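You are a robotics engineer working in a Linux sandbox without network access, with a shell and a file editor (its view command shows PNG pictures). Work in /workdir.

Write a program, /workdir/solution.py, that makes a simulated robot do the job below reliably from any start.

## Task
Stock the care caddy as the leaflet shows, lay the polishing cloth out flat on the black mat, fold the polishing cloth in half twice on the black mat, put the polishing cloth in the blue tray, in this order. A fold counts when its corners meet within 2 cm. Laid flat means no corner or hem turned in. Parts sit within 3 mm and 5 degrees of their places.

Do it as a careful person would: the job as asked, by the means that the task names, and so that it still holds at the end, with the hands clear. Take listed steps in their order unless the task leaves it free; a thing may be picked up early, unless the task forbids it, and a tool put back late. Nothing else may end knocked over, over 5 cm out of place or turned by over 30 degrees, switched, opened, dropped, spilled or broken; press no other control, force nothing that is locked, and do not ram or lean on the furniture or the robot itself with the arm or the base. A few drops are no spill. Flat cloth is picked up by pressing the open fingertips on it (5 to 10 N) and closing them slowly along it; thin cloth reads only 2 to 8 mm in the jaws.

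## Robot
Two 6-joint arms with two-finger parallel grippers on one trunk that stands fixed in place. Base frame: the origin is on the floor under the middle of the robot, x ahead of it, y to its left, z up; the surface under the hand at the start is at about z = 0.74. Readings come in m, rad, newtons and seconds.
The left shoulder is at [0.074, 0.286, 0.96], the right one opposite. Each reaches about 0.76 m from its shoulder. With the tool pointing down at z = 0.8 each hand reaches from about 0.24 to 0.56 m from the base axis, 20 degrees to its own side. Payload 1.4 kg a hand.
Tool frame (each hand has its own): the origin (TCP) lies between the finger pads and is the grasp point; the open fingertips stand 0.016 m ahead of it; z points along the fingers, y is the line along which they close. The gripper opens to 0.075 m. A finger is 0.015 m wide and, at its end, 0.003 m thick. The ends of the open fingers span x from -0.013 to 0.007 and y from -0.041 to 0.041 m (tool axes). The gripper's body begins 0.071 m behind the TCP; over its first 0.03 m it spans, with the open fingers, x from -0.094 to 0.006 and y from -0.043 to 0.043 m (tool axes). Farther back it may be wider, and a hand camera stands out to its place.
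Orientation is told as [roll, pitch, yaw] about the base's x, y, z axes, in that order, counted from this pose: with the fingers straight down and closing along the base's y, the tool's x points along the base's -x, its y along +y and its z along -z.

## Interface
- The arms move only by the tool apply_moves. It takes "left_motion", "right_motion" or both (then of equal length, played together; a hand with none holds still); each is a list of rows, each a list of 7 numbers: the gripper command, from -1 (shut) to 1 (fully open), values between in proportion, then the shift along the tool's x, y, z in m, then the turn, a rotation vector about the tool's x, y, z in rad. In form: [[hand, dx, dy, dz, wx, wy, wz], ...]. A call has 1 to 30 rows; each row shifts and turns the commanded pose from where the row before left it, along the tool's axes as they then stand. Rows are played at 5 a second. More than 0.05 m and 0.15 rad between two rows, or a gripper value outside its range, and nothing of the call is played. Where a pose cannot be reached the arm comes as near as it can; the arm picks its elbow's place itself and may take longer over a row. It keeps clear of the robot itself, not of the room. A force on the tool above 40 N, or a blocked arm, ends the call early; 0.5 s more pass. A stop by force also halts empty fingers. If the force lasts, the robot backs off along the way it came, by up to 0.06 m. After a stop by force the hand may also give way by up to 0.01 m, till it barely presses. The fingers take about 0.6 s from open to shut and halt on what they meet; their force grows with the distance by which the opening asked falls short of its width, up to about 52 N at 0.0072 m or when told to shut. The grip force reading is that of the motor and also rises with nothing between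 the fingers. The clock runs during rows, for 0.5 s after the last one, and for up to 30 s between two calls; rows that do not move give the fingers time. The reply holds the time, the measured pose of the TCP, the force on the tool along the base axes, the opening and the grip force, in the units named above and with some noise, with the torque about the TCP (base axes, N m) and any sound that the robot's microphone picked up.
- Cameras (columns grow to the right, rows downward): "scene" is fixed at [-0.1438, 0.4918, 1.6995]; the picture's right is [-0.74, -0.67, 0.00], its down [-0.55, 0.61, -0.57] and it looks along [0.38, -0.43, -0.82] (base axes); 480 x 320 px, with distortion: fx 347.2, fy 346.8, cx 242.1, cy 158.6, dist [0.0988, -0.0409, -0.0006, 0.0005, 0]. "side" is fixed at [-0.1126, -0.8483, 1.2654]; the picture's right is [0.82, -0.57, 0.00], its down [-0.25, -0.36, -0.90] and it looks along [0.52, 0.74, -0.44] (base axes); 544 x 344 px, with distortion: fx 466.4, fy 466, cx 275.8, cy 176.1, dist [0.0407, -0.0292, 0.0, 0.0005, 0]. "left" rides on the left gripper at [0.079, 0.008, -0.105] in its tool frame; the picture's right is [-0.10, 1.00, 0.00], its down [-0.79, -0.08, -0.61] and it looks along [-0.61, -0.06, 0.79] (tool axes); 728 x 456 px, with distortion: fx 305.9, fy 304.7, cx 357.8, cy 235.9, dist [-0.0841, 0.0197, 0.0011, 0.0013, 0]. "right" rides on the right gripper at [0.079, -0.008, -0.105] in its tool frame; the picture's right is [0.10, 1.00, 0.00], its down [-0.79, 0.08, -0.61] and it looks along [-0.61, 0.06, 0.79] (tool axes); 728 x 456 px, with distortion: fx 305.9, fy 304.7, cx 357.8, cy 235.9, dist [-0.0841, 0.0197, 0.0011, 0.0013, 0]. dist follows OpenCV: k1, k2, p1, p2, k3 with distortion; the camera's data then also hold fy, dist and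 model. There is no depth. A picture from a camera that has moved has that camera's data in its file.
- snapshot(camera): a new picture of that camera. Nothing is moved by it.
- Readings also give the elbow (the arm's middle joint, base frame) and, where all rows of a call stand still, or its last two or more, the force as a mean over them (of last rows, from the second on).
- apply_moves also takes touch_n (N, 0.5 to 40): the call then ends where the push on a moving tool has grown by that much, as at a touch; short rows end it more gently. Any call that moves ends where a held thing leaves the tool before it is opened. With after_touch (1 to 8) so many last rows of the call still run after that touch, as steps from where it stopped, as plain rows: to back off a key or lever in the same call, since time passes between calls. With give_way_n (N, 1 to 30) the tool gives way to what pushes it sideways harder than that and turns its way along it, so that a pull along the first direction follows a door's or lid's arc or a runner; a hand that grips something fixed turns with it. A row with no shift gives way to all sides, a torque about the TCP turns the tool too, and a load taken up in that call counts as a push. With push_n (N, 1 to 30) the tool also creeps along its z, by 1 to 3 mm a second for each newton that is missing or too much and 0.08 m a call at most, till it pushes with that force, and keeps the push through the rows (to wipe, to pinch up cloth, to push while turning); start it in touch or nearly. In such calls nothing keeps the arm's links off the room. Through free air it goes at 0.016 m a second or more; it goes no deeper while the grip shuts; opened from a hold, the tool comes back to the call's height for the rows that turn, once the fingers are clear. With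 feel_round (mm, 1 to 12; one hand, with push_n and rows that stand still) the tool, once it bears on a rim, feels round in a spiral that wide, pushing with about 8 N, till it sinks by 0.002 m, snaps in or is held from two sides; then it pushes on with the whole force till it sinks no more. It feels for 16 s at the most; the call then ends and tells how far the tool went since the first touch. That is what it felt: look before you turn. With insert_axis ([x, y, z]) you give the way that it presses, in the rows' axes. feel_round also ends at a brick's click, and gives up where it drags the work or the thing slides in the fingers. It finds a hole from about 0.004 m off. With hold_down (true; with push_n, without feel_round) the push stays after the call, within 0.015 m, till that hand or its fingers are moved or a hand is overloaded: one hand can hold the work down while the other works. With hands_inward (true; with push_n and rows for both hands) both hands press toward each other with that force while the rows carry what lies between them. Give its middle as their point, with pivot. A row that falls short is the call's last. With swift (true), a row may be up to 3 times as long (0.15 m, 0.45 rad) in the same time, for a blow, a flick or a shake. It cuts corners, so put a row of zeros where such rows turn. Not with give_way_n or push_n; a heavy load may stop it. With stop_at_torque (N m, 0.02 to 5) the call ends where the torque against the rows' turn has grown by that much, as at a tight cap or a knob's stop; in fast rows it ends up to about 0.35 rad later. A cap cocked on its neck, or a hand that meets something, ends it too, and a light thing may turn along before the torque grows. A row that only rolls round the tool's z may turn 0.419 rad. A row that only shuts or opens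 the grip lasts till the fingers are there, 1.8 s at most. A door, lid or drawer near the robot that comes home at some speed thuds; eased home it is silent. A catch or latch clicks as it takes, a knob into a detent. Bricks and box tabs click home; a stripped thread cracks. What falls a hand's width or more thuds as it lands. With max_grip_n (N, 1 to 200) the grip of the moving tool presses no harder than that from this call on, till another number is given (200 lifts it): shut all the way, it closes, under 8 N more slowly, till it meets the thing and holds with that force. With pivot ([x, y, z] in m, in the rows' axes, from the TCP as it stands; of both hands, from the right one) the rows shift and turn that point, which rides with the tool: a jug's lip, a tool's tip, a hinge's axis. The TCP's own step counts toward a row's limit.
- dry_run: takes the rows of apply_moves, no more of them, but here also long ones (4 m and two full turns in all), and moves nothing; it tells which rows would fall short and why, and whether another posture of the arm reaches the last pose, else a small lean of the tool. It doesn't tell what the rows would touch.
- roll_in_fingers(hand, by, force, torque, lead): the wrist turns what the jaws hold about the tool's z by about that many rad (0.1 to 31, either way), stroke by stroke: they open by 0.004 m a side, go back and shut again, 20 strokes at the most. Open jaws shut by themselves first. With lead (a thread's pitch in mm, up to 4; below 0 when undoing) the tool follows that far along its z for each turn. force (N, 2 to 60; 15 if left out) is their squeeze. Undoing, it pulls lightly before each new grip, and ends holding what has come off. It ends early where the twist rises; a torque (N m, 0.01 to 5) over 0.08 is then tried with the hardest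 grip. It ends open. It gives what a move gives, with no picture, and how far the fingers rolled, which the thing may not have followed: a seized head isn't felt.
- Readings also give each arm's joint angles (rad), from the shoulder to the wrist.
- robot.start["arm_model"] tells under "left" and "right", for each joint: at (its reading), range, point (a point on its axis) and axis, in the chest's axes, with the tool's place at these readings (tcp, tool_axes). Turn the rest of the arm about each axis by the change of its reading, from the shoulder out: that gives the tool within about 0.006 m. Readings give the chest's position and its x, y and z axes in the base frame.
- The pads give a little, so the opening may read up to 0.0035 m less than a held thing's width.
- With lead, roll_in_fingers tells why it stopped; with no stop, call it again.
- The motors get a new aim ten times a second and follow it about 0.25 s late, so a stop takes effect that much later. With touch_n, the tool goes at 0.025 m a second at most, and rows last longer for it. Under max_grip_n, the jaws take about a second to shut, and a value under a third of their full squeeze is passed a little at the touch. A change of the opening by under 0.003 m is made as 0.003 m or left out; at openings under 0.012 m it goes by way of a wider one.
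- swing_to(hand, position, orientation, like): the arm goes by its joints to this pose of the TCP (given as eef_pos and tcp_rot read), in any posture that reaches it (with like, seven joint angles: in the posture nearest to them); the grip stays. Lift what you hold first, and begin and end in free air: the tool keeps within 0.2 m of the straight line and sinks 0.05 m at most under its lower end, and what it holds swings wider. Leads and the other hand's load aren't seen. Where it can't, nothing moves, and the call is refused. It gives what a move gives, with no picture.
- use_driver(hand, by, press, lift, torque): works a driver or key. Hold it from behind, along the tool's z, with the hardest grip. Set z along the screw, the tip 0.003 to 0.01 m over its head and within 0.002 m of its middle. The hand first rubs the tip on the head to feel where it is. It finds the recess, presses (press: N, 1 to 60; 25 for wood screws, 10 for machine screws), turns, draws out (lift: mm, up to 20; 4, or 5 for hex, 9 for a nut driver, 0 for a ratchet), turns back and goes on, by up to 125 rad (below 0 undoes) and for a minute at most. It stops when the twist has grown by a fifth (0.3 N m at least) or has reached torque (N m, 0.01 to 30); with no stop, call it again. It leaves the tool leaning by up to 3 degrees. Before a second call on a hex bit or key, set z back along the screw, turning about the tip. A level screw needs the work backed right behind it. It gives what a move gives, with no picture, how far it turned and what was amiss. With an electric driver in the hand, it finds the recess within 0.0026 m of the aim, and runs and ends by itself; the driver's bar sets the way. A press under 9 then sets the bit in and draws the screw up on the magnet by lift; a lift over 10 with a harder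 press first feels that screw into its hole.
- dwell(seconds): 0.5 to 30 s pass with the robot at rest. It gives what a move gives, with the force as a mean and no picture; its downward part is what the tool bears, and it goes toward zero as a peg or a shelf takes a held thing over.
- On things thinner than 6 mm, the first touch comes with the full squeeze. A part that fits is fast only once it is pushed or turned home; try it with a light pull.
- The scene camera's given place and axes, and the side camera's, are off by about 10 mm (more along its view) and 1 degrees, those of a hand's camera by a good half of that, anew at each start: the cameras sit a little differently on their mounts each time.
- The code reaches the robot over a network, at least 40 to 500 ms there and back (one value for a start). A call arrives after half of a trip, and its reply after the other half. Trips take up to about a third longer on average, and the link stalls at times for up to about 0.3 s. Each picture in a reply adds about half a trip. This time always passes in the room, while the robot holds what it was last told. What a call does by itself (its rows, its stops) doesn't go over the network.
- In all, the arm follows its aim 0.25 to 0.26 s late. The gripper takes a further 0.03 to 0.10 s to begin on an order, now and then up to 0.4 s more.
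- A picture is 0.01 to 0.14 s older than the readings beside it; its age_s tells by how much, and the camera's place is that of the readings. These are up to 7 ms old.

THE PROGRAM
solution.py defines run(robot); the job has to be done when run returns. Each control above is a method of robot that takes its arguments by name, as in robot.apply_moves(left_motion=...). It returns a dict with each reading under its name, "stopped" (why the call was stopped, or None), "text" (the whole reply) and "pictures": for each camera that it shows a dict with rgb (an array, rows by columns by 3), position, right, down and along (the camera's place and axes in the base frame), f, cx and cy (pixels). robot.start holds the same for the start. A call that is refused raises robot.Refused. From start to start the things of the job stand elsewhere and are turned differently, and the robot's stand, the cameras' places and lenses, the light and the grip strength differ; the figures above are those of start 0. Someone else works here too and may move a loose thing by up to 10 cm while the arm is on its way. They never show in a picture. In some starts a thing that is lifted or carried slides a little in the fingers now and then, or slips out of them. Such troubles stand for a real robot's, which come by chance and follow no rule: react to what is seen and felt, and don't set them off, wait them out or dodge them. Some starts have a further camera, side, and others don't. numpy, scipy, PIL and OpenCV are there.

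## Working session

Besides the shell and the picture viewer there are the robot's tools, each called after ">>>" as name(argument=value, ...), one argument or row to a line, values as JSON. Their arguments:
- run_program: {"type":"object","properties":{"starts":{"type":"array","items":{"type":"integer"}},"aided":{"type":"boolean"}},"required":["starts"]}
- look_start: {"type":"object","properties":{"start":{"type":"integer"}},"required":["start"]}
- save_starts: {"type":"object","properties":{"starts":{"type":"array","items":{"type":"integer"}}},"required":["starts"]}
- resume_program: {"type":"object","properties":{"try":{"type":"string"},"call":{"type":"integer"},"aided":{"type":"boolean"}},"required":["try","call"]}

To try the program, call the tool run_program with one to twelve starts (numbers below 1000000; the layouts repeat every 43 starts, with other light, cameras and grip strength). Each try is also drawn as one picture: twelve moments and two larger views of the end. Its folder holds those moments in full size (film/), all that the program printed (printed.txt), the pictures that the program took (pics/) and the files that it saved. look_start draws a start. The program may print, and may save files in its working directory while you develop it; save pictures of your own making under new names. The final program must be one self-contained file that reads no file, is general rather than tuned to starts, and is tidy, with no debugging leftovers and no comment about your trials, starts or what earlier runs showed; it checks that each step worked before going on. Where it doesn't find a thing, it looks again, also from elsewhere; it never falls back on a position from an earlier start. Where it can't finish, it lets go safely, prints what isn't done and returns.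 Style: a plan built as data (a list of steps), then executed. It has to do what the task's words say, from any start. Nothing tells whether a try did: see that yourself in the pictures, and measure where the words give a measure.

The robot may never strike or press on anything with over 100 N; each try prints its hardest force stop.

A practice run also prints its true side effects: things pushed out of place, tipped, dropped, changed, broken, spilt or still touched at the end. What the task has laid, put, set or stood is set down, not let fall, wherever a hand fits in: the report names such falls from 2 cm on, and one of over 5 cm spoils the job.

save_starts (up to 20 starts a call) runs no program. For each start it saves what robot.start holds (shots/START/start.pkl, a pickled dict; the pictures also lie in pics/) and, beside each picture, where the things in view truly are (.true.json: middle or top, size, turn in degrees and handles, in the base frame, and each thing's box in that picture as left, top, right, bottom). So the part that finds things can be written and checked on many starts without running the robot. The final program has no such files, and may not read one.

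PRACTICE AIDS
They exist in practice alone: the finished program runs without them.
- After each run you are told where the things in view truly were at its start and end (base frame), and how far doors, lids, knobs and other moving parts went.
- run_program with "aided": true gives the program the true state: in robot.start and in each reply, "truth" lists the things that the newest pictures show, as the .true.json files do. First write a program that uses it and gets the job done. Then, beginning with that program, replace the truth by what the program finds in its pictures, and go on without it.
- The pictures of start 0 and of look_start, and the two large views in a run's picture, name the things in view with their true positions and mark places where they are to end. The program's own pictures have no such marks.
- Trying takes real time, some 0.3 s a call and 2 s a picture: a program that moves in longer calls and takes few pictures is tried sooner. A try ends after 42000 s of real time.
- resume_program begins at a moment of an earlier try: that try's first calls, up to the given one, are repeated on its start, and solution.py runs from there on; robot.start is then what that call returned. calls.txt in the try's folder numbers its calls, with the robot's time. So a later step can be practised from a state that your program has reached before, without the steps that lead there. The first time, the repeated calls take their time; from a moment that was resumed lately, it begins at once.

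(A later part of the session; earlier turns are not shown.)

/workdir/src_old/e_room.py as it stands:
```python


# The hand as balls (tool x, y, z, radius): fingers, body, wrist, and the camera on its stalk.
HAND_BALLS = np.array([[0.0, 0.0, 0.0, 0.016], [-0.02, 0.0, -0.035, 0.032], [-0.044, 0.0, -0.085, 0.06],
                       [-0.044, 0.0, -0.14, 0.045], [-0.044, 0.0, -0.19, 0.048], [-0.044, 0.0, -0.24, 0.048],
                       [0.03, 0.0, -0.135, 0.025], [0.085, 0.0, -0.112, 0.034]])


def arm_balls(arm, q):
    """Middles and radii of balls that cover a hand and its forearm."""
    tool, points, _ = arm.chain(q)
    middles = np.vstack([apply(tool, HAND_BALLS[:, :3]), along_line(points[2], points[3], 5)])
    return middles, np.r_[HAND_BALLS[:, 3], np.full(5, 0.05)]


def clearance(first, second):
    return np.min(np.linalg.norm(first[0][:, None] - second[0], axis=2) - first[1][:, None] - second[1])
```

```bash
cd /workdir && cat src/e_room.py src/f_cell.py src/g_cloth_sight.py
```

```text
# Balls (x, y, z, radius; tool axes) that cover a finger from its inner face outward, and the rest of the hand.
FINGER_BALLS = np.array([[x, y, z, radius] for xs, y, z, radius in [
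    ((0.004, -0.002), 0.0, 0.013, 0.003), ((0.003, -0.005, -0.012), 0.001, 0.0, 0.004),
    ((0.002, -0.010, -0.022), 0.003, -0.013, 0.005), ((-0.001, -0.017, -0.033), 0.008, -0.03, 0.008),
    ((-0.004, -0.026, -0.046), 0.012, -0.052, 0.012)] for x in xs])
HAND_BALLS = np.array([[x, y, -0.083, 0.021] for x in (-0.012, -0.044, -0.076) for y in (-0.03, 0.0, 0.03)] + [
    [-0.044, 0.0, -0.11, 0.042], [-0.044, 0.0, -0.166, 0.045], [-0.044, 0.0, -0.216, 0.05],
    [0.03, 0.0, -0.135, 0.022], [0.085, 0.0, -0.115, 0.026]])
FINGER_BALL_COUNT = 2 * len(FINGER_BALLS)
ARMS_MARGIN = 0.018


def arm_balls(arm, q, width):
    """Middles and radii of balls that cover a hand and its forearm, at one set of joint angles or several."""
    fingers = [FINGER_BALLS * [1, sign, 1, 1] + [0, sign * width / 2, 0, 0] for sign in (-1, 1)]
    balls = np.vstack(fingers + [HAND_BALLS])
    tool, points, _ = arm.chain(q)
    elbow, wrist = points[..., 2:3, :], points[..., 3:4, :]
    forearm = elbow + np.linspace(0, 1, 5)[:, None] * (wrist - elbow)
    return np.concatenate([apply(tool, balls[:, :3]), forearm], -2), np.r_[balls[:, 3], 0.06, 0.042, 0.042, 0.042, 0.04]


def between(first, second):
    """The least room between the balls of two arms, for each of their postures."""
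    distances = np.linalg.norm(first[0][..., :, None, :] - second[0][..., None, :, :], axis=-1)
    return np.min(distances - first[1][:, None] - second[1], axis=(-2, -1)) - ARMS_MARGIN


def beyond(offsets):
    """Distance from a solid, given how far a point lies outside each of its faces."""
    return np.linalg.norm(np.maximum(offsets, 0), axis=-1) + np.minimum(offsets.max(axis=-1), 0)


class Block:
    def __init__(self, pose, half):
        self.pose, self.half = pose, np.array(half, float)

    def distance(self, points):
        return beyond(np.abs(apply(inverse(self.pose), points)) - self.half)

    def corners(self):
        return apply(self.pose, self.half * [[x, y, z] for x in (-1, 1) for y in (-1, 1) for z in (-1, 1)])


class Rim(Block):
    """The four walls of a tray."""

    def distance(self, points):
        inner = np.abs(apply(inverse(self.pose), points))[..., :2] - self.half[:2] + 0.008
        return np.maximum(super().distance(points), -inner.max(axis=-1))


class Post:
    """An upright cylinder."""

    def __init__(self, top, radius):
        self.top, self.radius = np.array(top, float), radius

    def distance(self, points):
        off = points - self.top
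        return beyond(np.stack([np.hypot(off[..., 0], off[..., 1]) - self.radius, off[..., 2]], -1))

    def corners(self):
        return np.vstack([at_height(self.top, z) + self.radius * circle(10) for z in (TABLE_Z, self.top[2])])


class Room:
    """What the arms must keep clear of."""

    def __init__(self):
        self.things = {"robot": Block(frame(np.eye(3), [-0.037, 0.0, 0.66]), (0.2, 0.425, 0.2))}

    def clearance(self, balls, skip=()):
        middles, radii = balls
        least = middles[..., 2] - radii - MAT_Z
        least[..., :FINGER_BALL_COUNT] += 0.025
        for name, thing in self.things.items():
            if name not in skip:
                least = np.minimum(least, thing.distance(middles) - radii)
        return least.min(axis=-1)


class Cell:
    """The robot in true coordinates: moves, pictures and the lie of the table."""

    def __init__(self, robot):
        self.rig = Rig(robot)
        self.hands = self.rig.hands
        self.calibration = Calibration(self.rig)
        self.arms = self.calibration.arms
        self.room = Room()
        self.mat = None

    def pose(self, side):
        return self.arms[side].now()

    def tips(self, side):
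        return tips_of(self.pose(side))

    def radial(self, side, point):
        return heading(np.asarray(point[:2]) - self.hands[side].arm.base[:2])

    def balls(self, side, poses, width):
        arm = self.hands[side].arm
        return arm_balls(arm, arm.solve(poses), width)

    def bulk(self, side, q, width):
        """The arm's balls both where it truly is and where the robot takes it to be, at one posture or several."""
        model = self.arms[side]
        q = np.atleast_2d(q)
        return arm_balls(model.arm, np.stack([q, q - model.bend(model.loads(q.mean(axis=0)), model.errors)]), width)

    def bulk_at(self, side, poses, width):
        return self.bulk(side, self.hands[side].arm.solve(np.array(poses)), width)

    def room_at(self, side, poses, width, skip=()):
        """How much room the arm has at a pose, or at each of several; -1 where it cannot get there."""
        arm = self.hands[side].arm
        q = arm.solve(poses)
        return np.where(self.arms[side].allows(q), self.room.clearance(arm_balls(arm, q, width), skip), -1.0)

    def leaning(self, side, point, axes, least=0.0, width=0.0):
        """The pose with the fingertips at this point that leans out from these axes no more than it must."""
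        leans = least + np.radians(np.arange(0, 86, 5))
        poses = with_tips_at(point, rot(np.outer(leans, level(self.radial(side, point) - math.pi / 2))) @ axes)
        fitting = np.flatnonzero(self.room_at(side, poses, width) > 0.004)
        return poses[fitting[0]] if len(fitting) else None

    def above(self, side, pose, height):
        """A pose drawn back from this one by that height, leaning out if the arm's reach asks for it."""
        back = -height * unit(pose[:3, 2] - UP)
        found = self.leaning(side, tips_of(pose) + back, pose[:3, :3])
        return self.hands[side].arm.nearest(shifted(pose, back)) if found is None else found

    def stance(self, side, point, yaw=None, least=0.0):
        yaw = self.radial(side, point) if yaw is None else yaw
        pose = self.leaning(side, np.array(point, float), tool_axes(yaw), least)
        if pose is None:
            raise Trouble(f"the {side} hand cannot reach {np.round(point, 2)}")
        return pose

    def home(self, side):
        middle = 0.0 if self.mat is None else self.mat.place[1]
        return self.stance(side, [0.27, middle + self.hands[side].sign * 0.42, 0.98])

    def move(self, goals, grips=None, **options):
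        """Moves the hands to true poses, or through lists of them. Returns why it stopped early, or None."""
        readings = {side: [self.arms[side].reading_for(pose) for pose in (goal if isinstance(goal, list) else [goal])]
                    for side, goal in goals.items()}
        return self.rig.go(readings, grips, **options)

    def shift(self, shifts, grips=None, **options):
        return self.rig.go({side: shifted(self.hands[side].goal, by) for side, by in shifts.items()}, grips, **options)

    def set_grips(self, grips, rows=1):
        paths = {}
        for side, grip in grips.items():
            hand = self.hands[side]
            paths[side] = [(hand.goal, g) for g in np.linspace(hand.grip, grip, rows + 1)[1:]]
        return self.rig.play(paths)

    def sweep(self, side, poses):
        """The arm's postures all along its way, by its joints, through these poses."""
        q = self.hands[side].arm.solve(np.array(poses))
        return np.vstack([np.linspace(a, b, 12) for a, b in zip(q, q[1:])])

    def way(self, side, start, goal, width):
        """The shortest of a few ways between two poses that keeps clear of the room."""
        ways = [[goal]]
        for height in (0.86, 0.92, 0.98):
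            up, over = [self.leaning(side, at_height(tips_of(pose), max(height, tips_of(pose)[2])), pose[:3, :3], width=width)
                        for pose in (start, goal)]
            ways += [[pose for pose in via if pose is not None] + [goal] for via in ([up], [over], [up, over])]
        ways.append(ways[-1][:1] + [self.home(side)] + ways[-1][1:])
        rooms = []
        for way in ways:
            room = self.room.clearance(arm_balls(self.hands[side].arm, self.sweep(side, [start] + way), width))
            if room.min() > min(0.02, room[0], room[-1]) - 0.002:
                return way
            rooms.append(room.min())
        return ways[int(np.argmax(rooms))]

    def schedule(self, goals, widths):
        """Stages, each a way for one hand or both, that take the hands to their goals clear of each other."""
        orders = [[goals]] + [[{side: goals[side]} for side in order] for order in (list(goals), list(goals)[::-1])]
        for side in SIDES:
            orders.append([{side: self.home(side)}] + [{s: goals[s]} for s in (other_side(side), side) if s in goals])
        tried = []
        for order in orders:
            now, stages, room = {side: self.pose(side) for side in SIDES}, [], []
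            for stage in order:
                ways = {side: self.way(side, now[side], goal, widths[side]) for side, goal in stage.items()}
                legs = max(len(way) for way in ways.values())
                ends = {**now, **stage}
                sweeps = [self.sweep(side, ([now[side]] + ways.get(side, []) + [ends[side]] * legs)[:legs + 1]) for side in SIDES]
                room += list(between(*[self.bulk(side, q, widths[side]) for side, q in zip(SIDES, sweeps)]).min(axis=0))
                now = ends
                stages.append(ways)
            if min(room) > min(0.015, room[0], room[-1]) - 0.002:
                return stages
            tried.append((min(room), stages))
        return max(tried, key=lambda t: t[0])[1]

    def travel(self, goals, widths=None, speed=0.25, rest=0):
        """Takes the hands through free air to these poses, with their fingers at these widths."""
        grips = {side: grip_for(width) for side, width in (widths or {}).items()}
        for _ in range(3):
            spans = {side: max(hand.width, (widths or {}).get(side, 0.0)) for side, hand in self.hands.items()}
            for stage in self.schedule(goals, spans):
                if self.move(stage, grips, speed=speed, rest=rest, by_joints=True, persist=True):
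                    self.shift({side: [0, hand.sign * 0.03, 0.02] for side, hand in self.hands.items()})
                    break
            if all(np.dot(gap(self.pose(side), goal), (1, 0.2)) < 0.03 for side, goal in goals.items()):
                return
        raise Hindered("a hand could not get to where it was sent")

    def look(self, side):
        view = self.arms[side].adopt(View(self.rig.picture(side)))
        other = other_side(side)
        view.hide_balls(*self.balls(other, self.pose(other), self.hands[other].width))
        return view

    def find_mat(self, view, centre, window):
        turns = np.radians(np.arange(-15, 16, 3))
        return match_rectangle(view, view.cached(greenness), MAT_HALF, MAT_Z, centre, window, turns, 0.12, 0.016)

    def survey(self):
        """Finds the mat, and learns both arms' errors from views of it."""
        views = [self.arms[side].adopt(View(self.rig.robot.start["pictures"][side])) for side in SIDES]
        self.mat = Mat(max((self.find_mat(view, (0.42, 0.0), 0.25) for view in views), key=lambda m: m[0])[1])
        middle = self.mat.place
        for back, out, z, lean, turn in [(0.10, 0.20, 0.95, 0, -45), (0.12, 0.13, 1.06, 15, -10),
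                                         (0.16, 0.14, 0.93, 0, 30), (-0.02, 0.20, 0.95, 0, -55)]:
            goals = {}
            for side, hand in self.hands.items():
                point = [max(middle[0] - back, 0.27), middle[1] + hand.sign * out, z - 0.016]
                yaw = self.radial(side, point) + hand.sign * math.radians(turn)
                goals[side] = self.stance(side, point, yaw, math.radians(lean))
            self.travel(goals, rest=1)
            views += [self.look(side) for side in SIDES]
        for view in views:
            score, place = self.find_mat(view, middle[:2], 0.06)
            seen = score > 0.9 and sight(view, self.mat, place, (25, 14, 8, 4, 3), [0.02] * 3 + [0.05] * 3)
            if seen and seen[2] > 0.5:
                self.calibration.note(view, self.mat, *seen[:2], place)
        self.calibration.refit()
        self.calibration.sightings.clear()
        for view in views:
            self.arms[view.side].settle(view)
            seen = sight(view, self.mat, self.mat.place, (12, 6, 3), [0.01] * 3 + [0.02] * 3)
            if seen and seen[2] > 0.5:
                self.calibration.note(view, self.mat, *seen[:2], self.mat.place)
        self.calibration.refit()
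        for view in views:
            self.arms[view.side].settle(view)
        return views


class Tip:
    """A pointed place on the cloth's outline."""

    def __init__(self, point, inward, angle, blunt, arms):
        self.point, self.inward, self.angle, self.blunt, self.arms = point, inward, angle, blunt, arms


class Footprint:
    """The cloth as seen from above, put together from pictures."""

    STEP = 0.001

    def __init__(self, views, centre, half, z, things=()):
        self.grid = level_grid([*centre[:2], 0], (half, half), self.STEP, z)
        self.z = z
        lowest = np.full(self.grid.shape[:2], np.inf, np.float32)
        for view in views:
            pixels = view.project(self.grid)
            hidden = np.any([view.hidden] + [view.covered_by(thing.corners(), 4) for thing in things], axis=0)
            seen = sample((~hidden).astype(np.float32), pixels) > 0.99
            lowest = np.where(seen, np.minimum(lowest, sample(view.cached(clothiness), pixels)), lowest)
        self.known = np.isfinite(lowest)
        self.values = np.where(self.known, lowest, 0).astype(np.float32)
        mask = cv2.morphologyEx((self.values > 1).astype(np.uint8), cv2.MORPH_OPEN, np.ones((2, 2), np.uint8))
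        count, labels, stats, middles = cv2.connectedComponentsWithStats(mask)
        self.area, self.outline = 0.0, np.zeros((0, 3))
        if count > 1:
            self.mask = ndimage.binary_fill_holes(labels == 1 + np.argmax(stats[1:, cv2.CC_STAT_AREA]))
            self.area = self.mask.sum() * self.STEP ** 2
            self.middle = self.grid[self.mask].mean(axis=0)
            self.trace()

    def trace(self):
        """The outline, anticlockwise at even steps, and which of its points are truly the cloth's edge."""
        contour = max(cv2.findContours(self.mask.astype(np.uint8), cv2.RETR_EXTERNAL, cv2.CHAIN_APPROX_NONE)[0], key=len)[:, 0]
        free = ndimage.binary_erosion(self.known, iterations=3)[contour[:, 1], contour[:, 0]]
        points = ndimage.gaussian_filter1d(self.grid[contour[:, 1], contour[:, 0]], 1.0, axis=0, mode="wrap")
        if np.cross(points - self.middle, np.roll(points, -1, axis=0) - self.middle)[:, 2].sum() < 0:
            points, free = points[::-1], free[::-1]
        run = np.r_[0, np.cumsum(np.linalg.norm(np.diff(points, axis=0, append=points[:1]), axis=1))]
        at = np.arange(0, run[-1], self.STEP)
        self.outline = np.column_stack([np.interp(at, run, np.r_[column, column[0]]) for column in points.T])
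        self.free = np.interp(at, run, np.r_[free, free[0]]) > 0.99

    def straight_run(self, index, way, tolerance=0.004):
        """How far the outline runs straight on from a point."""
        count = len(self.outline)
        best = 0.0
        for length in range(20, min(320, count // 2), 5):
            piece = self.outline[(index + way * np.arange(3, length)) % count, :2]
            off = (piece - piece[0]) @ (unit(piece[-1] - piece[0])[::-1] * [1, -1])
            if np.ptp(off) > tolerance + 0.02 * length * self.STEP:
                break
            best = length * self.STEP
        return best

    def tips(self, span=22, widest=2.3):
        count = len(self.outline)
        if count < 6 * span:
            return []
        back, ahead = (np.roll(self.outline, k, axis=0) - self.outline for k in (span, -span))
        angles = np.arctan2(np.cross(ahead, back)[:, 2], np.sum(ahead * back, axis=1)) % (2 * math.pi)
        sharpest = angles == ndimage.minimum_filter1d(angles, 2 * span + 1, mode="wrap")
        clear = ndimage.minimum_filter1d(self.free, span + 1, mode="wrap")
        found = []
        for i in np.flatnonzero(sharpest & clear & (angles < widest)):
            inward, angle = unit(unit(back[i]) + unit(ahead[i])), angles[i]
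            around = (i + np.arange(-8, 9)) % count
            i = around[np.argmin(self.outline[around] @ inward)]
            short = [unit(self.outline[(i + k) % count] - self.outline[i]) for k in (-6, 6)]
            blunt = math.acos(np.clip(short[0] @ short[1], -1, 1))
            found.append(Tip(self.outline[i], inward, angle, blunt, [self.straight_run(i, way) for way in (-1, 1)]))
        return found


def clothiness(rgb):
    """Over 1 where the picture shows the yellow cloth."""
    yellow = yellowness(rgb)
    logs = log_colours(rgb)
    tint = np.median(np.append(yellow[(np.abs(yellow) < 0.25) & (np.abs(greenness(rgb)) < 0.1)], 0.0))
    glare = np.clip((np.exp(logs[..., :2].min(axis=2)) - 215) / 30, 0, 1)
    needed = 0.30 - 0.24 * glare
    return (np.minimum((yellow - tint) / needed, 3) * (logs[..., 0] > logs[..., 1] - 0.1)).astype(np.float32)
```

```bash
cd /workdir && cat src/h_cloth_hands.py dev/hooks.py dev/x_common.py dev/x_lib.py
```

```text
class Grasp:
    """A place to pinch the cloth, the way into the cloth from there, and the tip that it was measured from."""

    def __init__(self, point, inward, tip=None):
        self.point, self.inward, self.tip = np.array(point, float), inward, tip


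class Track:
    """One hand's way with the cloth: its poses from the pinch on, and its yaw at the end."""

    def __init__(self, side, grasp, cost, poses, yaw, turn):
        self.side, self.grasp, self.cost, self.poses, self.yaw = side, grasp, cost, poses, yaw
        self.inward = rot(turn * UP) @ grasp.inward


class ClothHands:
    """Pinching the cloth, hanging it and laying it down."""

    WIDTH, FORCE, DEPTH = 0.045, 7.0, 0.026
    HANG = 0.265

    def __init__(self, cell):
        self.cell, self.hands = cell, cell.hands
        self.middle = at_height(cell.mat.place, MAT_Z)

    def surface(self, point):
        return MAT_Z if np.all(np.abs(point[:2] - self.middle[:2]) < MAT_HALF + 0.01) else TABLE_Z

    def grasp(self, tip, depth=DEPTH):
        point = tip.point + depth * tip.inward
        return Grasp(at_height(point, self.surface(point)), tip.inward, tip.point)

    def holds(self, side):
        return self.hands[side].grip < -0.9 and 0.0005 < self.hands[side].width < 0.03

    def on_table(self, side, point, yaws):
        """For each yaw, the least lean (nan if there is none) at which both fingertips can stand on this point."""
        leans = np.radians([0, 8, 16, -8, 24, 32, -16, 40])
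        poses = with_tips_at(point, tool_axes(np.asarray(yaws, float)[:, None], leans))
        fitting = (self.cell.room_at(side, poses, self.WIDTH + 0.01) > 0.002) & (
            self.cell.room_at(side, raised(poses, 0.025), self.WIDTH) > 0.002)
        return np.where(fitting.any(axis=1), leans[fitting.argmax(axis=1)], np.nan)

    def options(self, side, grasp, ridge=None):
        """Ways to pinch, as (cost, yaw, lean); best with the ridge between the fingers along the given heading."""
        ridge = heading(grasp.inward) if ridge is None else ridge
        radial = self.cell.radial(side, grasp.point)
        yaws = radial + wrap(ridge - radial + np.radians(np.arange(0, 360, 15)))
        return sorted((0.5 * abs(wrap(yaw - ridge, math.pi)) + 0.8 * abs(lean) + 0.1 * abs(yaw - radial), yaw, lean)
                      for yaw, lean in zip(yaws, self.on_table(side, grasp.point, yaws)) if np.isfinite(lean))

    def along(self, side, stations, yaw, lean, turn):
        """Poses through stations (point, share of the turn done); the last stands on the table. None if out of reach."""
        poses = []
        for point, share in stations[:-1]:
            poses.append(self.cell.leaning(side, point, tool_axes(yaw + share * turn, lean * max(0.0, 1 - 2 * share))))
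            if poses[-1] is None:
                return None
        end = stations[-1][0]
        last = self.on_table(side, end, [yaw + turn])[0]
        if np.isfinite(last):
            return poses + [with_tips_at(end, tool_axes(yaw + turn, last))]
        last = self.cell.leaning(side, end + 0.008 * UP, tool_axes(yaw + turn), width=0.03)
        return None if last is None else poses + [last]

    def track(self, side, grasp, option, stations, turn):
        cost, yaw, lean = option
        poses = self.along(side, stations, yaw, lean, turn)
        if poses:
            cost += 0.8 * math.acos(min(1.0, -poses[-1][2, 2])) + 3 * abs(poses[-1][2, 1])
            return Track(side, grasp, cost, [with_tips_at(grasp.point, tool_axes(yaw, lean))] + poses, yaw + turn, turn)

    def best_pair(self, tracks):
        """Of each hand's tracks the cheapest two that keep clear of each other, or None."""
        bulks = {}
        for pair in sorted(((a, b) for a in tracks["left"] for b in tracks["right"] if a and b), key=lambda p: p[0].cost + p[1].cost):
            for track in pair:
                if track not in bulks:
                    bulks[track] = self.cell.bulk_at(track.side, track.poses, self.WIDTH)
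            if between(*(bulks[track] for track in pair)).min() > 0.012:
                return pair
        return None

    def footprint(self, views, centre, half, z=MAT_Z + 0.003):
        return Footprint(views, centre, half, z, [thing for name, thing in self.cell.room.things.items() if name in HOLES or name == "caddy"])

    def overview(self):
        goals = {side: self.cell.stance(side, [self.middle[0] - 0.08, self.middle[1] + hand.sign * 0.13, 0.99], -hand.sign * 0.45)
                 for side, hand in self.hands.items()}
        self.cell.travel(goals, dict.fromkeys(SIDES, OPEN_WIDTH), rest=1)
        return self.footprint([self.cell.look(side) for side in SIDES], self.middle, 0.3)

    def aim(self, grasps, poses):
        """Brings the open fingers over their places, looks again from close by, and returns the poses put right."""
        cell, poses = self.cell, dict(poses)
        cell.travel({side: cell.above(side, pose, 0.065) for side, pose in poses.items()}, dict.fromkeys(poses, self.WIDTH), rest=1)
        for side, grasp in grasps.items():
            if grasp.tip is not None:
                tips = self.footprint([cell.look(side)], grasp.tip, 0.09, grasp.tip[2]).tips()
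                offsets = [tip.point - grasp.tip for tip in tips if apart(tip.point, grasp.tip) < 0.025]
                poses[side] = shifted(poses[side], min(offsets, key=np.linalg.norm, default=0.0))
        return poses

    def pinch(self, poses):
        """Presses the open fingertips on the cloth, closes them and lifts a little. Returns the hands that hold it."""
        cell = self.cell
        cell.move({side: [raised(pose, 0.018), pose] for side, pose in poses.items()}, speed=0.12, rest=1)
        deeper = {side: np.clip((self.FORCE - self.hands[side].force[2]) / 450, -0.012, 0.012) for side in poses}
        grips = [grip_for(width) for width in np.linspace(self.WIDTH, 0.006, 5)] + [-1.0]
        cell.rig.play({side: [(raised(self.hands[side].goal, -deeper[side]), grip) for grip in grips] for side in poses})
        cell.move({side: cell.above(side, pose, 0.04) for side, pose in poses.items()}, dict.fromkeys(poses, -1.0), speed=0.12, persist=True)
        return [side for side in poses if self.holds(side)]

    def take(self, tracks):
        """Pinches with each hand, once more with any that missed; true if all hold."""
        missed = {track.side: track for track in tracks}
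        for extra in (0.0, 0.008):
            poses = self.aim({side: track.grasp for side, track in missed.items()},
                             {side: shifted(track.poses[0], extra * track.grasp.inward) for side, track in missed.items()})
            held = self.pinch(poses)
            missed = {side: track for side, track in missed.items() if side not in held}
            if not missed:
                return True
        self.put_down()
        return False

    def let_go(self, inwards):
        """Opens the fingers on the table, the inner one staying where it is, and lifts them."""
        paths = {}
        for side, inward in inwards.items():
            closing = self.cell.pose(side)[:3, 1] * [1, 1, 0]
            away = -self.WIDTH / 2 * (closing @ inward) * closing
            goal = self.hands[side].goal
            paths[side] = [(shifted(goal, share * away), grip_for(share * self.WIDTH)) for share in (0.25, 0.5, 0.75, 1, 1)]
        self.cell.rig.play(paths)
        self.cell.move({side: self.cell.above(side, self.cell.pose(side), 0.06) for side in inwards},
                       dict.fromkeys(inwards, grip_for(self.WIDTH)), persist=True)

    def put_down(self):
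        """Lowers whatever the hands hold to the table below them, and opens them."""
        holding = [side for side in SIDES if self.holds(side)]
        if holding:
            self.cell.move({side: raised(self.cell.pose(side), MAT_Z + 0.008 - self.cell.tips(side)[2]) for side in holding}, persist=True)
            self.let_go(dict.fromkeys(holding, np.zeros(3)))

    def stretch(self):
        """Draws the hands apart till the cloth is taut between them; returns their distance."""
        def spread():
            return apart(self.cell.tips("left"), self.cell.tips("right"))

        asked = spread()
        while asked < 0.44 and all(self.holds(side) for side in SIDES):
            stopped = self.cell.shift({side: [0, hand.sign * 0.012, 0] for side, hand in self.hands.items()}, speed=0.1)
            asked += 0.024
            pull = (self.hands["right"].force[1] - self.hands["left"].force[1]) / 2
            if stopped or (asked - spread() > 0.015 and pull > 2.3) or asked - spread() > 0.035:
                return spread() - 0.006 - 0.002 * max(pull - 2, 0)
        return spread()

    @staticmethod
    def descent(start, end, hang):
        """Points from which a hanging cloth lands with its tail at start, and is drawn out and dragged on to end."""
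        along, length = unit((end - start) * [1, 1, 0]), apart(start, end)
        profile = [(0.0, 1.08), (0.04, 0.92), (0.2, 0.76), (0.55, 0.5), (0.88, 0.25), (1.04, 0.13)]
        points = [at_height(start + min(run * hang, length - 0.03) * along, MAT_Z + rise * hang) for run, rise in profile]
        return points + [at_height(end - 0.008 * along, MAT_Z + 0.018), end]

    def laying(self, width, way):
        """The way of the middle between the hands as they lay down a cloth held this wide."""
        x, slack = self.middle[0], max(MAT_HALF[1] - width / 2 - 0.05, 0.0)
        y = np.clip(0.02, self.middle[1] - slack, self.middle[1] + slack)
        start, end = (x + 0.195, max(x - 0.145, 0.225)) if way < 0 else (max(x - 0.26, 0.2), min(x + 0.15, max(x + 0.105, 0.56)))
        return self.descent(np.array([start, y, 0.0]), np.array([end, y, MAT_Z + 0.001]), self.HANG)

    def plan_spread(self, first, second, bulk, width):
        """The cheapest way (cost, tracks, way) to take the cloth by two places, turn it square and lay it, or None."""
        plans = []
        for pair in ((first, second), (second, first)):
            edge = pair[0].point - pair[1].point
            swing = wrap(math.pi / 2 - heading(edge))
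            if abs(swing) > 2.1:
                continue
            options = [self.options(side, grasp)[:9] for side, grasp in zip(SIDES, pair)]
            lean_of_bulk = np.cross(unit(edge), bulk - pair[1].point)[2]
            for way in (1, -1):
                laying = self.laying(width, way)
                low, top = (pair[0].point + pair[1].point) / 2, at_height(laying[0] - [max(laying[0][0] - 0.55, 0), 0, 0], 1.07)
                tracks = {}
                for side, grasp, choices in zip(SIDES, pair, options):
                    sign = self.hands[side].sign
                    stations = [(at_height(low + share * (top - low), low[2] + share ** 0.6 * (top[2] - low[2]))
                                 + sign * (0.5 - 0.04 * share) * rot(share * swing * UP) @ edge, share)
                                for share in (0.15, 0.4, 0.7, 1.0)]
                    stations += [(point + [0, sign * width / 2, 0], 1.0) for point in laying]
                    askew = wrap(heading(grasp.inward) - heading(-sign * edge))
                    turn = swing + np.clip(askew, -1.0, 1.0) - askew
                    tracks[side] = [self.track(side, grasp, option, stations, turn) for option in choices]
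                best = self.best_pair(tracks)
                if best:
                    plans.append((best[0].cost + best[1].cost + 0.3 * abs(swing) + np.clip(-way * lean_of_bulk * 60, 0, 3), best, way))
        return min(plans, key=lambda plan: plan[0], default=None)

    def hang(self, tracks):
        """Takes the cloth up taut between both hands; returns the taut width, or None if it was not picked up."""
        if not self.take(tracks):
            return None
        self.cell.move({track.side: track.poses[1:5] for track in tracks}, persist=True)
        return self.stretch()

    def lay(self, tracks, width, way):
        laying = self.laying(width, way)
        poses = {track.side: self.along(track.side, [(point + [0, self.hands[track.side].sign * width / 2, 0], 1.0) for point in laying],
                                        track.yaw, 0, 0) for track in tracks}
        if None in poses.values():
            poses = {track.side: track.poses[5:] for track in tracks}
        self.cell.move({side: way[0] for side, way in poses.items()}, speed=0.14, persist=True)
        self.cell.move({side: way[1:] for side, way in poses.items()}, speed=0.16, persist=True)
        self.let_go({track.side: track.inward for track in tracks})

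    def plan_drape(self, grasp, hang=0.37):
        """The cheapest track on which to hang the cloth from one place and draw it out across the mat, or None."""
        tracks = []
        for side in SIDES:
            other = other_side(side)
            parked = self.cell.bulk_at(other, self.cell.home(other), 0.0)
            options = self.options(side, grasp)[:5]
            for direction in np.radians([-90, -110, -130, -70, 90, 110, 130, 70]):
                along, turn = level(direction), wrap(direction + math.pi - heading(grasp.inward))
                end = self.middle + 0.004 * UP + 0.45 * hang * along + [np.clip(0.40 - self.middle[0], -0.05, 0.05), 0, 0]
                descent = self.descent(end - 1.25 * hang * along, end, hang)
                tail = np.array([at_height(point, MAT_Z + 0.01) for point in descent[:3]])
                snags = sum(thing.distance(tail).min() < 0.02 for thing in self.cell.room.things.values())
                stations = [(at_height(grasp.point + share * (descent[0] - grasp.point), grasp.point[2] + share ** 0.5 * hang), share)
                            for share in (0.1, 0.35, 0.65)] + [(point, 1.0) for point in descent]
                for option in options:
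                    for part in (1.0, 0.5):
                        track = self.track(side, grasp, option, stations, part * turn)
                        if track and between(self.cell.bulk_at(side, track.poses, 0.0), parked).min() > 0.012:
                            track.cost += (1.1 - part) * abs(turn) + snags + abs(along[0]) / 2
                            tracks.append(track)
                            break
        return min(tracks, key=lambda track: track.cost, default=None)

    def drape(self, track):
        other = other_side(track.side)
        self.cell.travel({other: self.cell.home(other)}, {other: 0.0})
        if not self.take([track]):
            return False
        self.cell.move({track.side: track.poses[1:]}, persist=True)
        held = self.holds(track.side)
        self.let_go({track.side: track.inward})
        return held

# ---------------- development hooks ----------------
import pickle, time, os, sys, traceback
np.set_printoptions(precision=3, suppress=True, linewidth=200)
_LOG = open('log.txt', 'w')
_STATE = dict(calls=0, truth={}, t0=time.time(), shots=0, t=0)
def say(*a):
    print(f"[{_STATE['calls']} t{_STATE['t']} r{time.time()-_STATE['t0']:.0f}]", *a, file=_LOG, flush=True)
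def TR(name='polishing cloth'):
    return _STATE['truth'].get(name)
class Spy:
    def __init__(self, robot):
        self._r = robot; self.start = robot.start; self.Refused = robot.Refused
        _STATE['truth'].update({t['name']: t for t in robot.start.get('truth', [])})
    def __getattr__(self, name):
        f = getattr(self._r, name)
        def call(**kw):
            r = f(**kw); _STATE['calls'] += 1; _STATE['t'] = r.get('t', _STATE['t'])
            _STATE['truth'].update({t['name']: t for t in r.get('truth', [])})
            odd = {k: v for k, v in r.items() if k not in ('text', 'truth', 'pictures', 't', 'taken') and not k.startswith(('left_', 'right_', 'chest')) and 'joints allow' not in k and v is not None}
            if odd: say('   note', name, {k: v for k, v in kw.items() if 'motion' not in k}, str(odd)[:330])
            return r
        return call
    def __getstate__(self): return dict(start=self.start)
    def __setstate__(self, d): self.__dict__.update(d); self._r = None
_look = Cell.look
def _spy_look(self, side, *a, **k):
    v = _look(self, side, *a, **k); _STATE['shots'] += 1
    os.makedirs('views', exist_ok=True)
    v.name = f"{_STATE['calls']:03d}_{side}"
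    d = {k: x for k, x in v.__dict__.items() if k not in ('images', 'hidden', 'rgb')}
    d['png'] = cv2.imencode('.png', v.rgb)[1]; d['hid'] = np.packbits(v.hidden); d['truth'] = dict(_STATE['truth']); d['tag'] = _STATE.get('tag')
    d['tools'] = {s: self.pose(s) for s in SIDES}; d['widths'] = {s: self.hands[s].width for s in SIDES}; d['mat'] = None if self.mat is None else self.mat.place
    pickle.dump(d, open(f'views/{v.name}.pkl', 'wb'))
    return v
Cell.look = _spy_look
def tag(t): _STATE['tag'] = t

def corners(): return np.array(TR()['own_corners'])
def report(c, t):
    k = corners(); say(t, 'L', c.tips('left'), c.hands['left'].width, 'R', c.tips('right'), c.hands['right'].width, 'K', str(k.tolist()).replace(' ', ''), TR()['lies_open'])
def true_room(c):
    m = c.mat.place
    c.room.things['leaflet'] = Block(frame(rot([0, 0.32, 0]), [m[0]+0.29, m[1]-0.17, 0.855]), (0.05, 0.31, 0.16))
    c.room.things['caddy'] = Block(frame(np.eye(3), [m[0]+0.07, m[1]-0.325, 0.753]), (*CADDY_HALF, 0.013))
    t = TR('blue tray')
    if t: c.room.things['tray'] = Rim(frame(rot([0, 0, math.radians(t['yaw'])]), t['centre']), (0.103, 0.103, 0.01))
    for n in HOLES:
        t = TR(n)
        if t: c.room.things[n] = Post(at_height(t['centre'], t['foot_top_z'][1]), t['size'][0]/2)
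def spy(cls, name, text=None):
    f = getattr(cls, name)
    def g(self, *a, **k):
        r = f(self, *a, **k); report(self.cell, name + ' -> ' + str(r)[:40]); return r
    setattr(cls, name, g)
for _n in ('pinch', 'stretch', 'let_go'): spy(ClothHands, _n)
_ov = ClothHands.overview
def _overview(self):
    tag('over'); f = _ov(self); tag('pre'); report(self.cell, 'OVER area %.4f' % f.area); checkpoint(self.cell); return f
ClothHands.overview = _overview
def checkpoint(c, **more):
    os.makedirs('ck', exist_ok=True)
    st = {k: v for k, v in c.rig.robot.start.items() if k != 'pictures'}
    if not os.path.exists('ck/start.pkl'): pickle.dump(dict(st, pictures={s: c.rig.robot.start['pictures'][s] for s in SIDES}), open('ck/start.pkl', 'wb'))
    pickle.dump(dict(hands={s: {k: v for k, v in h.__dict__.items() if k != 'arm'} for s, h in c.hands.items()}, errors={s: a.errors for s, a in c.arms.items()},
                     mat=c.mat.place, truth=dict(_STATE['truth']), calls=_STATE['calls'], **more), open(f"ck/{_STATE['calls']}.pkl", 'wb'))
def resume(robot):
    """dev/resume.txt: RUN CALL [words]"""
    words = open('/workdir/dev/resume.txt').read().split(); d = pickle.load(open(f'/workdir/runs/{words[0]}/ck/{words[1]}.pkl', 'rb'))
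    robot.start = pickle.load(open(f'/workdir/runs/{words[0]}/ck/start.pkl', 'rb')); c = Cell(robot)
    for s in SIDES: c.hands[s].__dict__.update(d['hands'][s]); c.arms[s].errors = d['errors'][s]
    c.mat = Mat(d['mat']); _STATE['truth'] = d['truth']; _STATE['calls'] = d['calls']
    return c, d, words[2:]

def square(f):
    box = cv2.minAreaRect((f.outline[:, :2]*1000).astype(np.float32)); w, h = np.array(box[1])/1000
    pts = np.c_[cv2.boxPoints(box)/1000, np.full(4, f.z)]
    near = np.array([f.outline[np.argmin(np.linalg.norm(f.outline-p, axis=1))] for p in pts])
    miss = np.linalg.norm(near-pts, axis=1)
    say('   box %.3f %.3f fill %.3f' % (w, h, f.area/w/h), miss)
    return w, h, f.area/w/h, miss, near
def meet(t):
    k = corners(); D = np.linalg.norm(k[:, None, :2]-k[None, :, :2], axis=2)
    say('MEET', t, {f'{i}{j}': int(D[i, j]*1000) for i in range(4) for j in range(i) if D[i, j] < 0.09}, TR()['lies_open'], 'top', TR()['top_z'], str((k*1000).round().astype(int).tolist()).replace(' ', ''))
X, Y = np.eye(3)[:2]
def shot(c, s, t): tag('x ' + t); c.look(s); meet(t)
def run(robot):
    robot = Spy(robot); c, d, words = resume(robot); true_room(c); h = ClothHands(c)
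    n = int(os.path.basename(os.getcwd())[:3]) - int(words[0]); kind = words[1:][n]; say('variant', kind)
    try:
        f = h.footprint([c.look(s) for s in SIDES], h.middle, 0.3); near = square(f)[4]
        VAR[kind](c, h, near)
        f = h.overview(); near = square(f)[4]; meet('end')
    except Exception: say('\n'.join(l[:120] for l in traceback.format_exc().splitlines() if 'File' in l or 'Error' in l))
```

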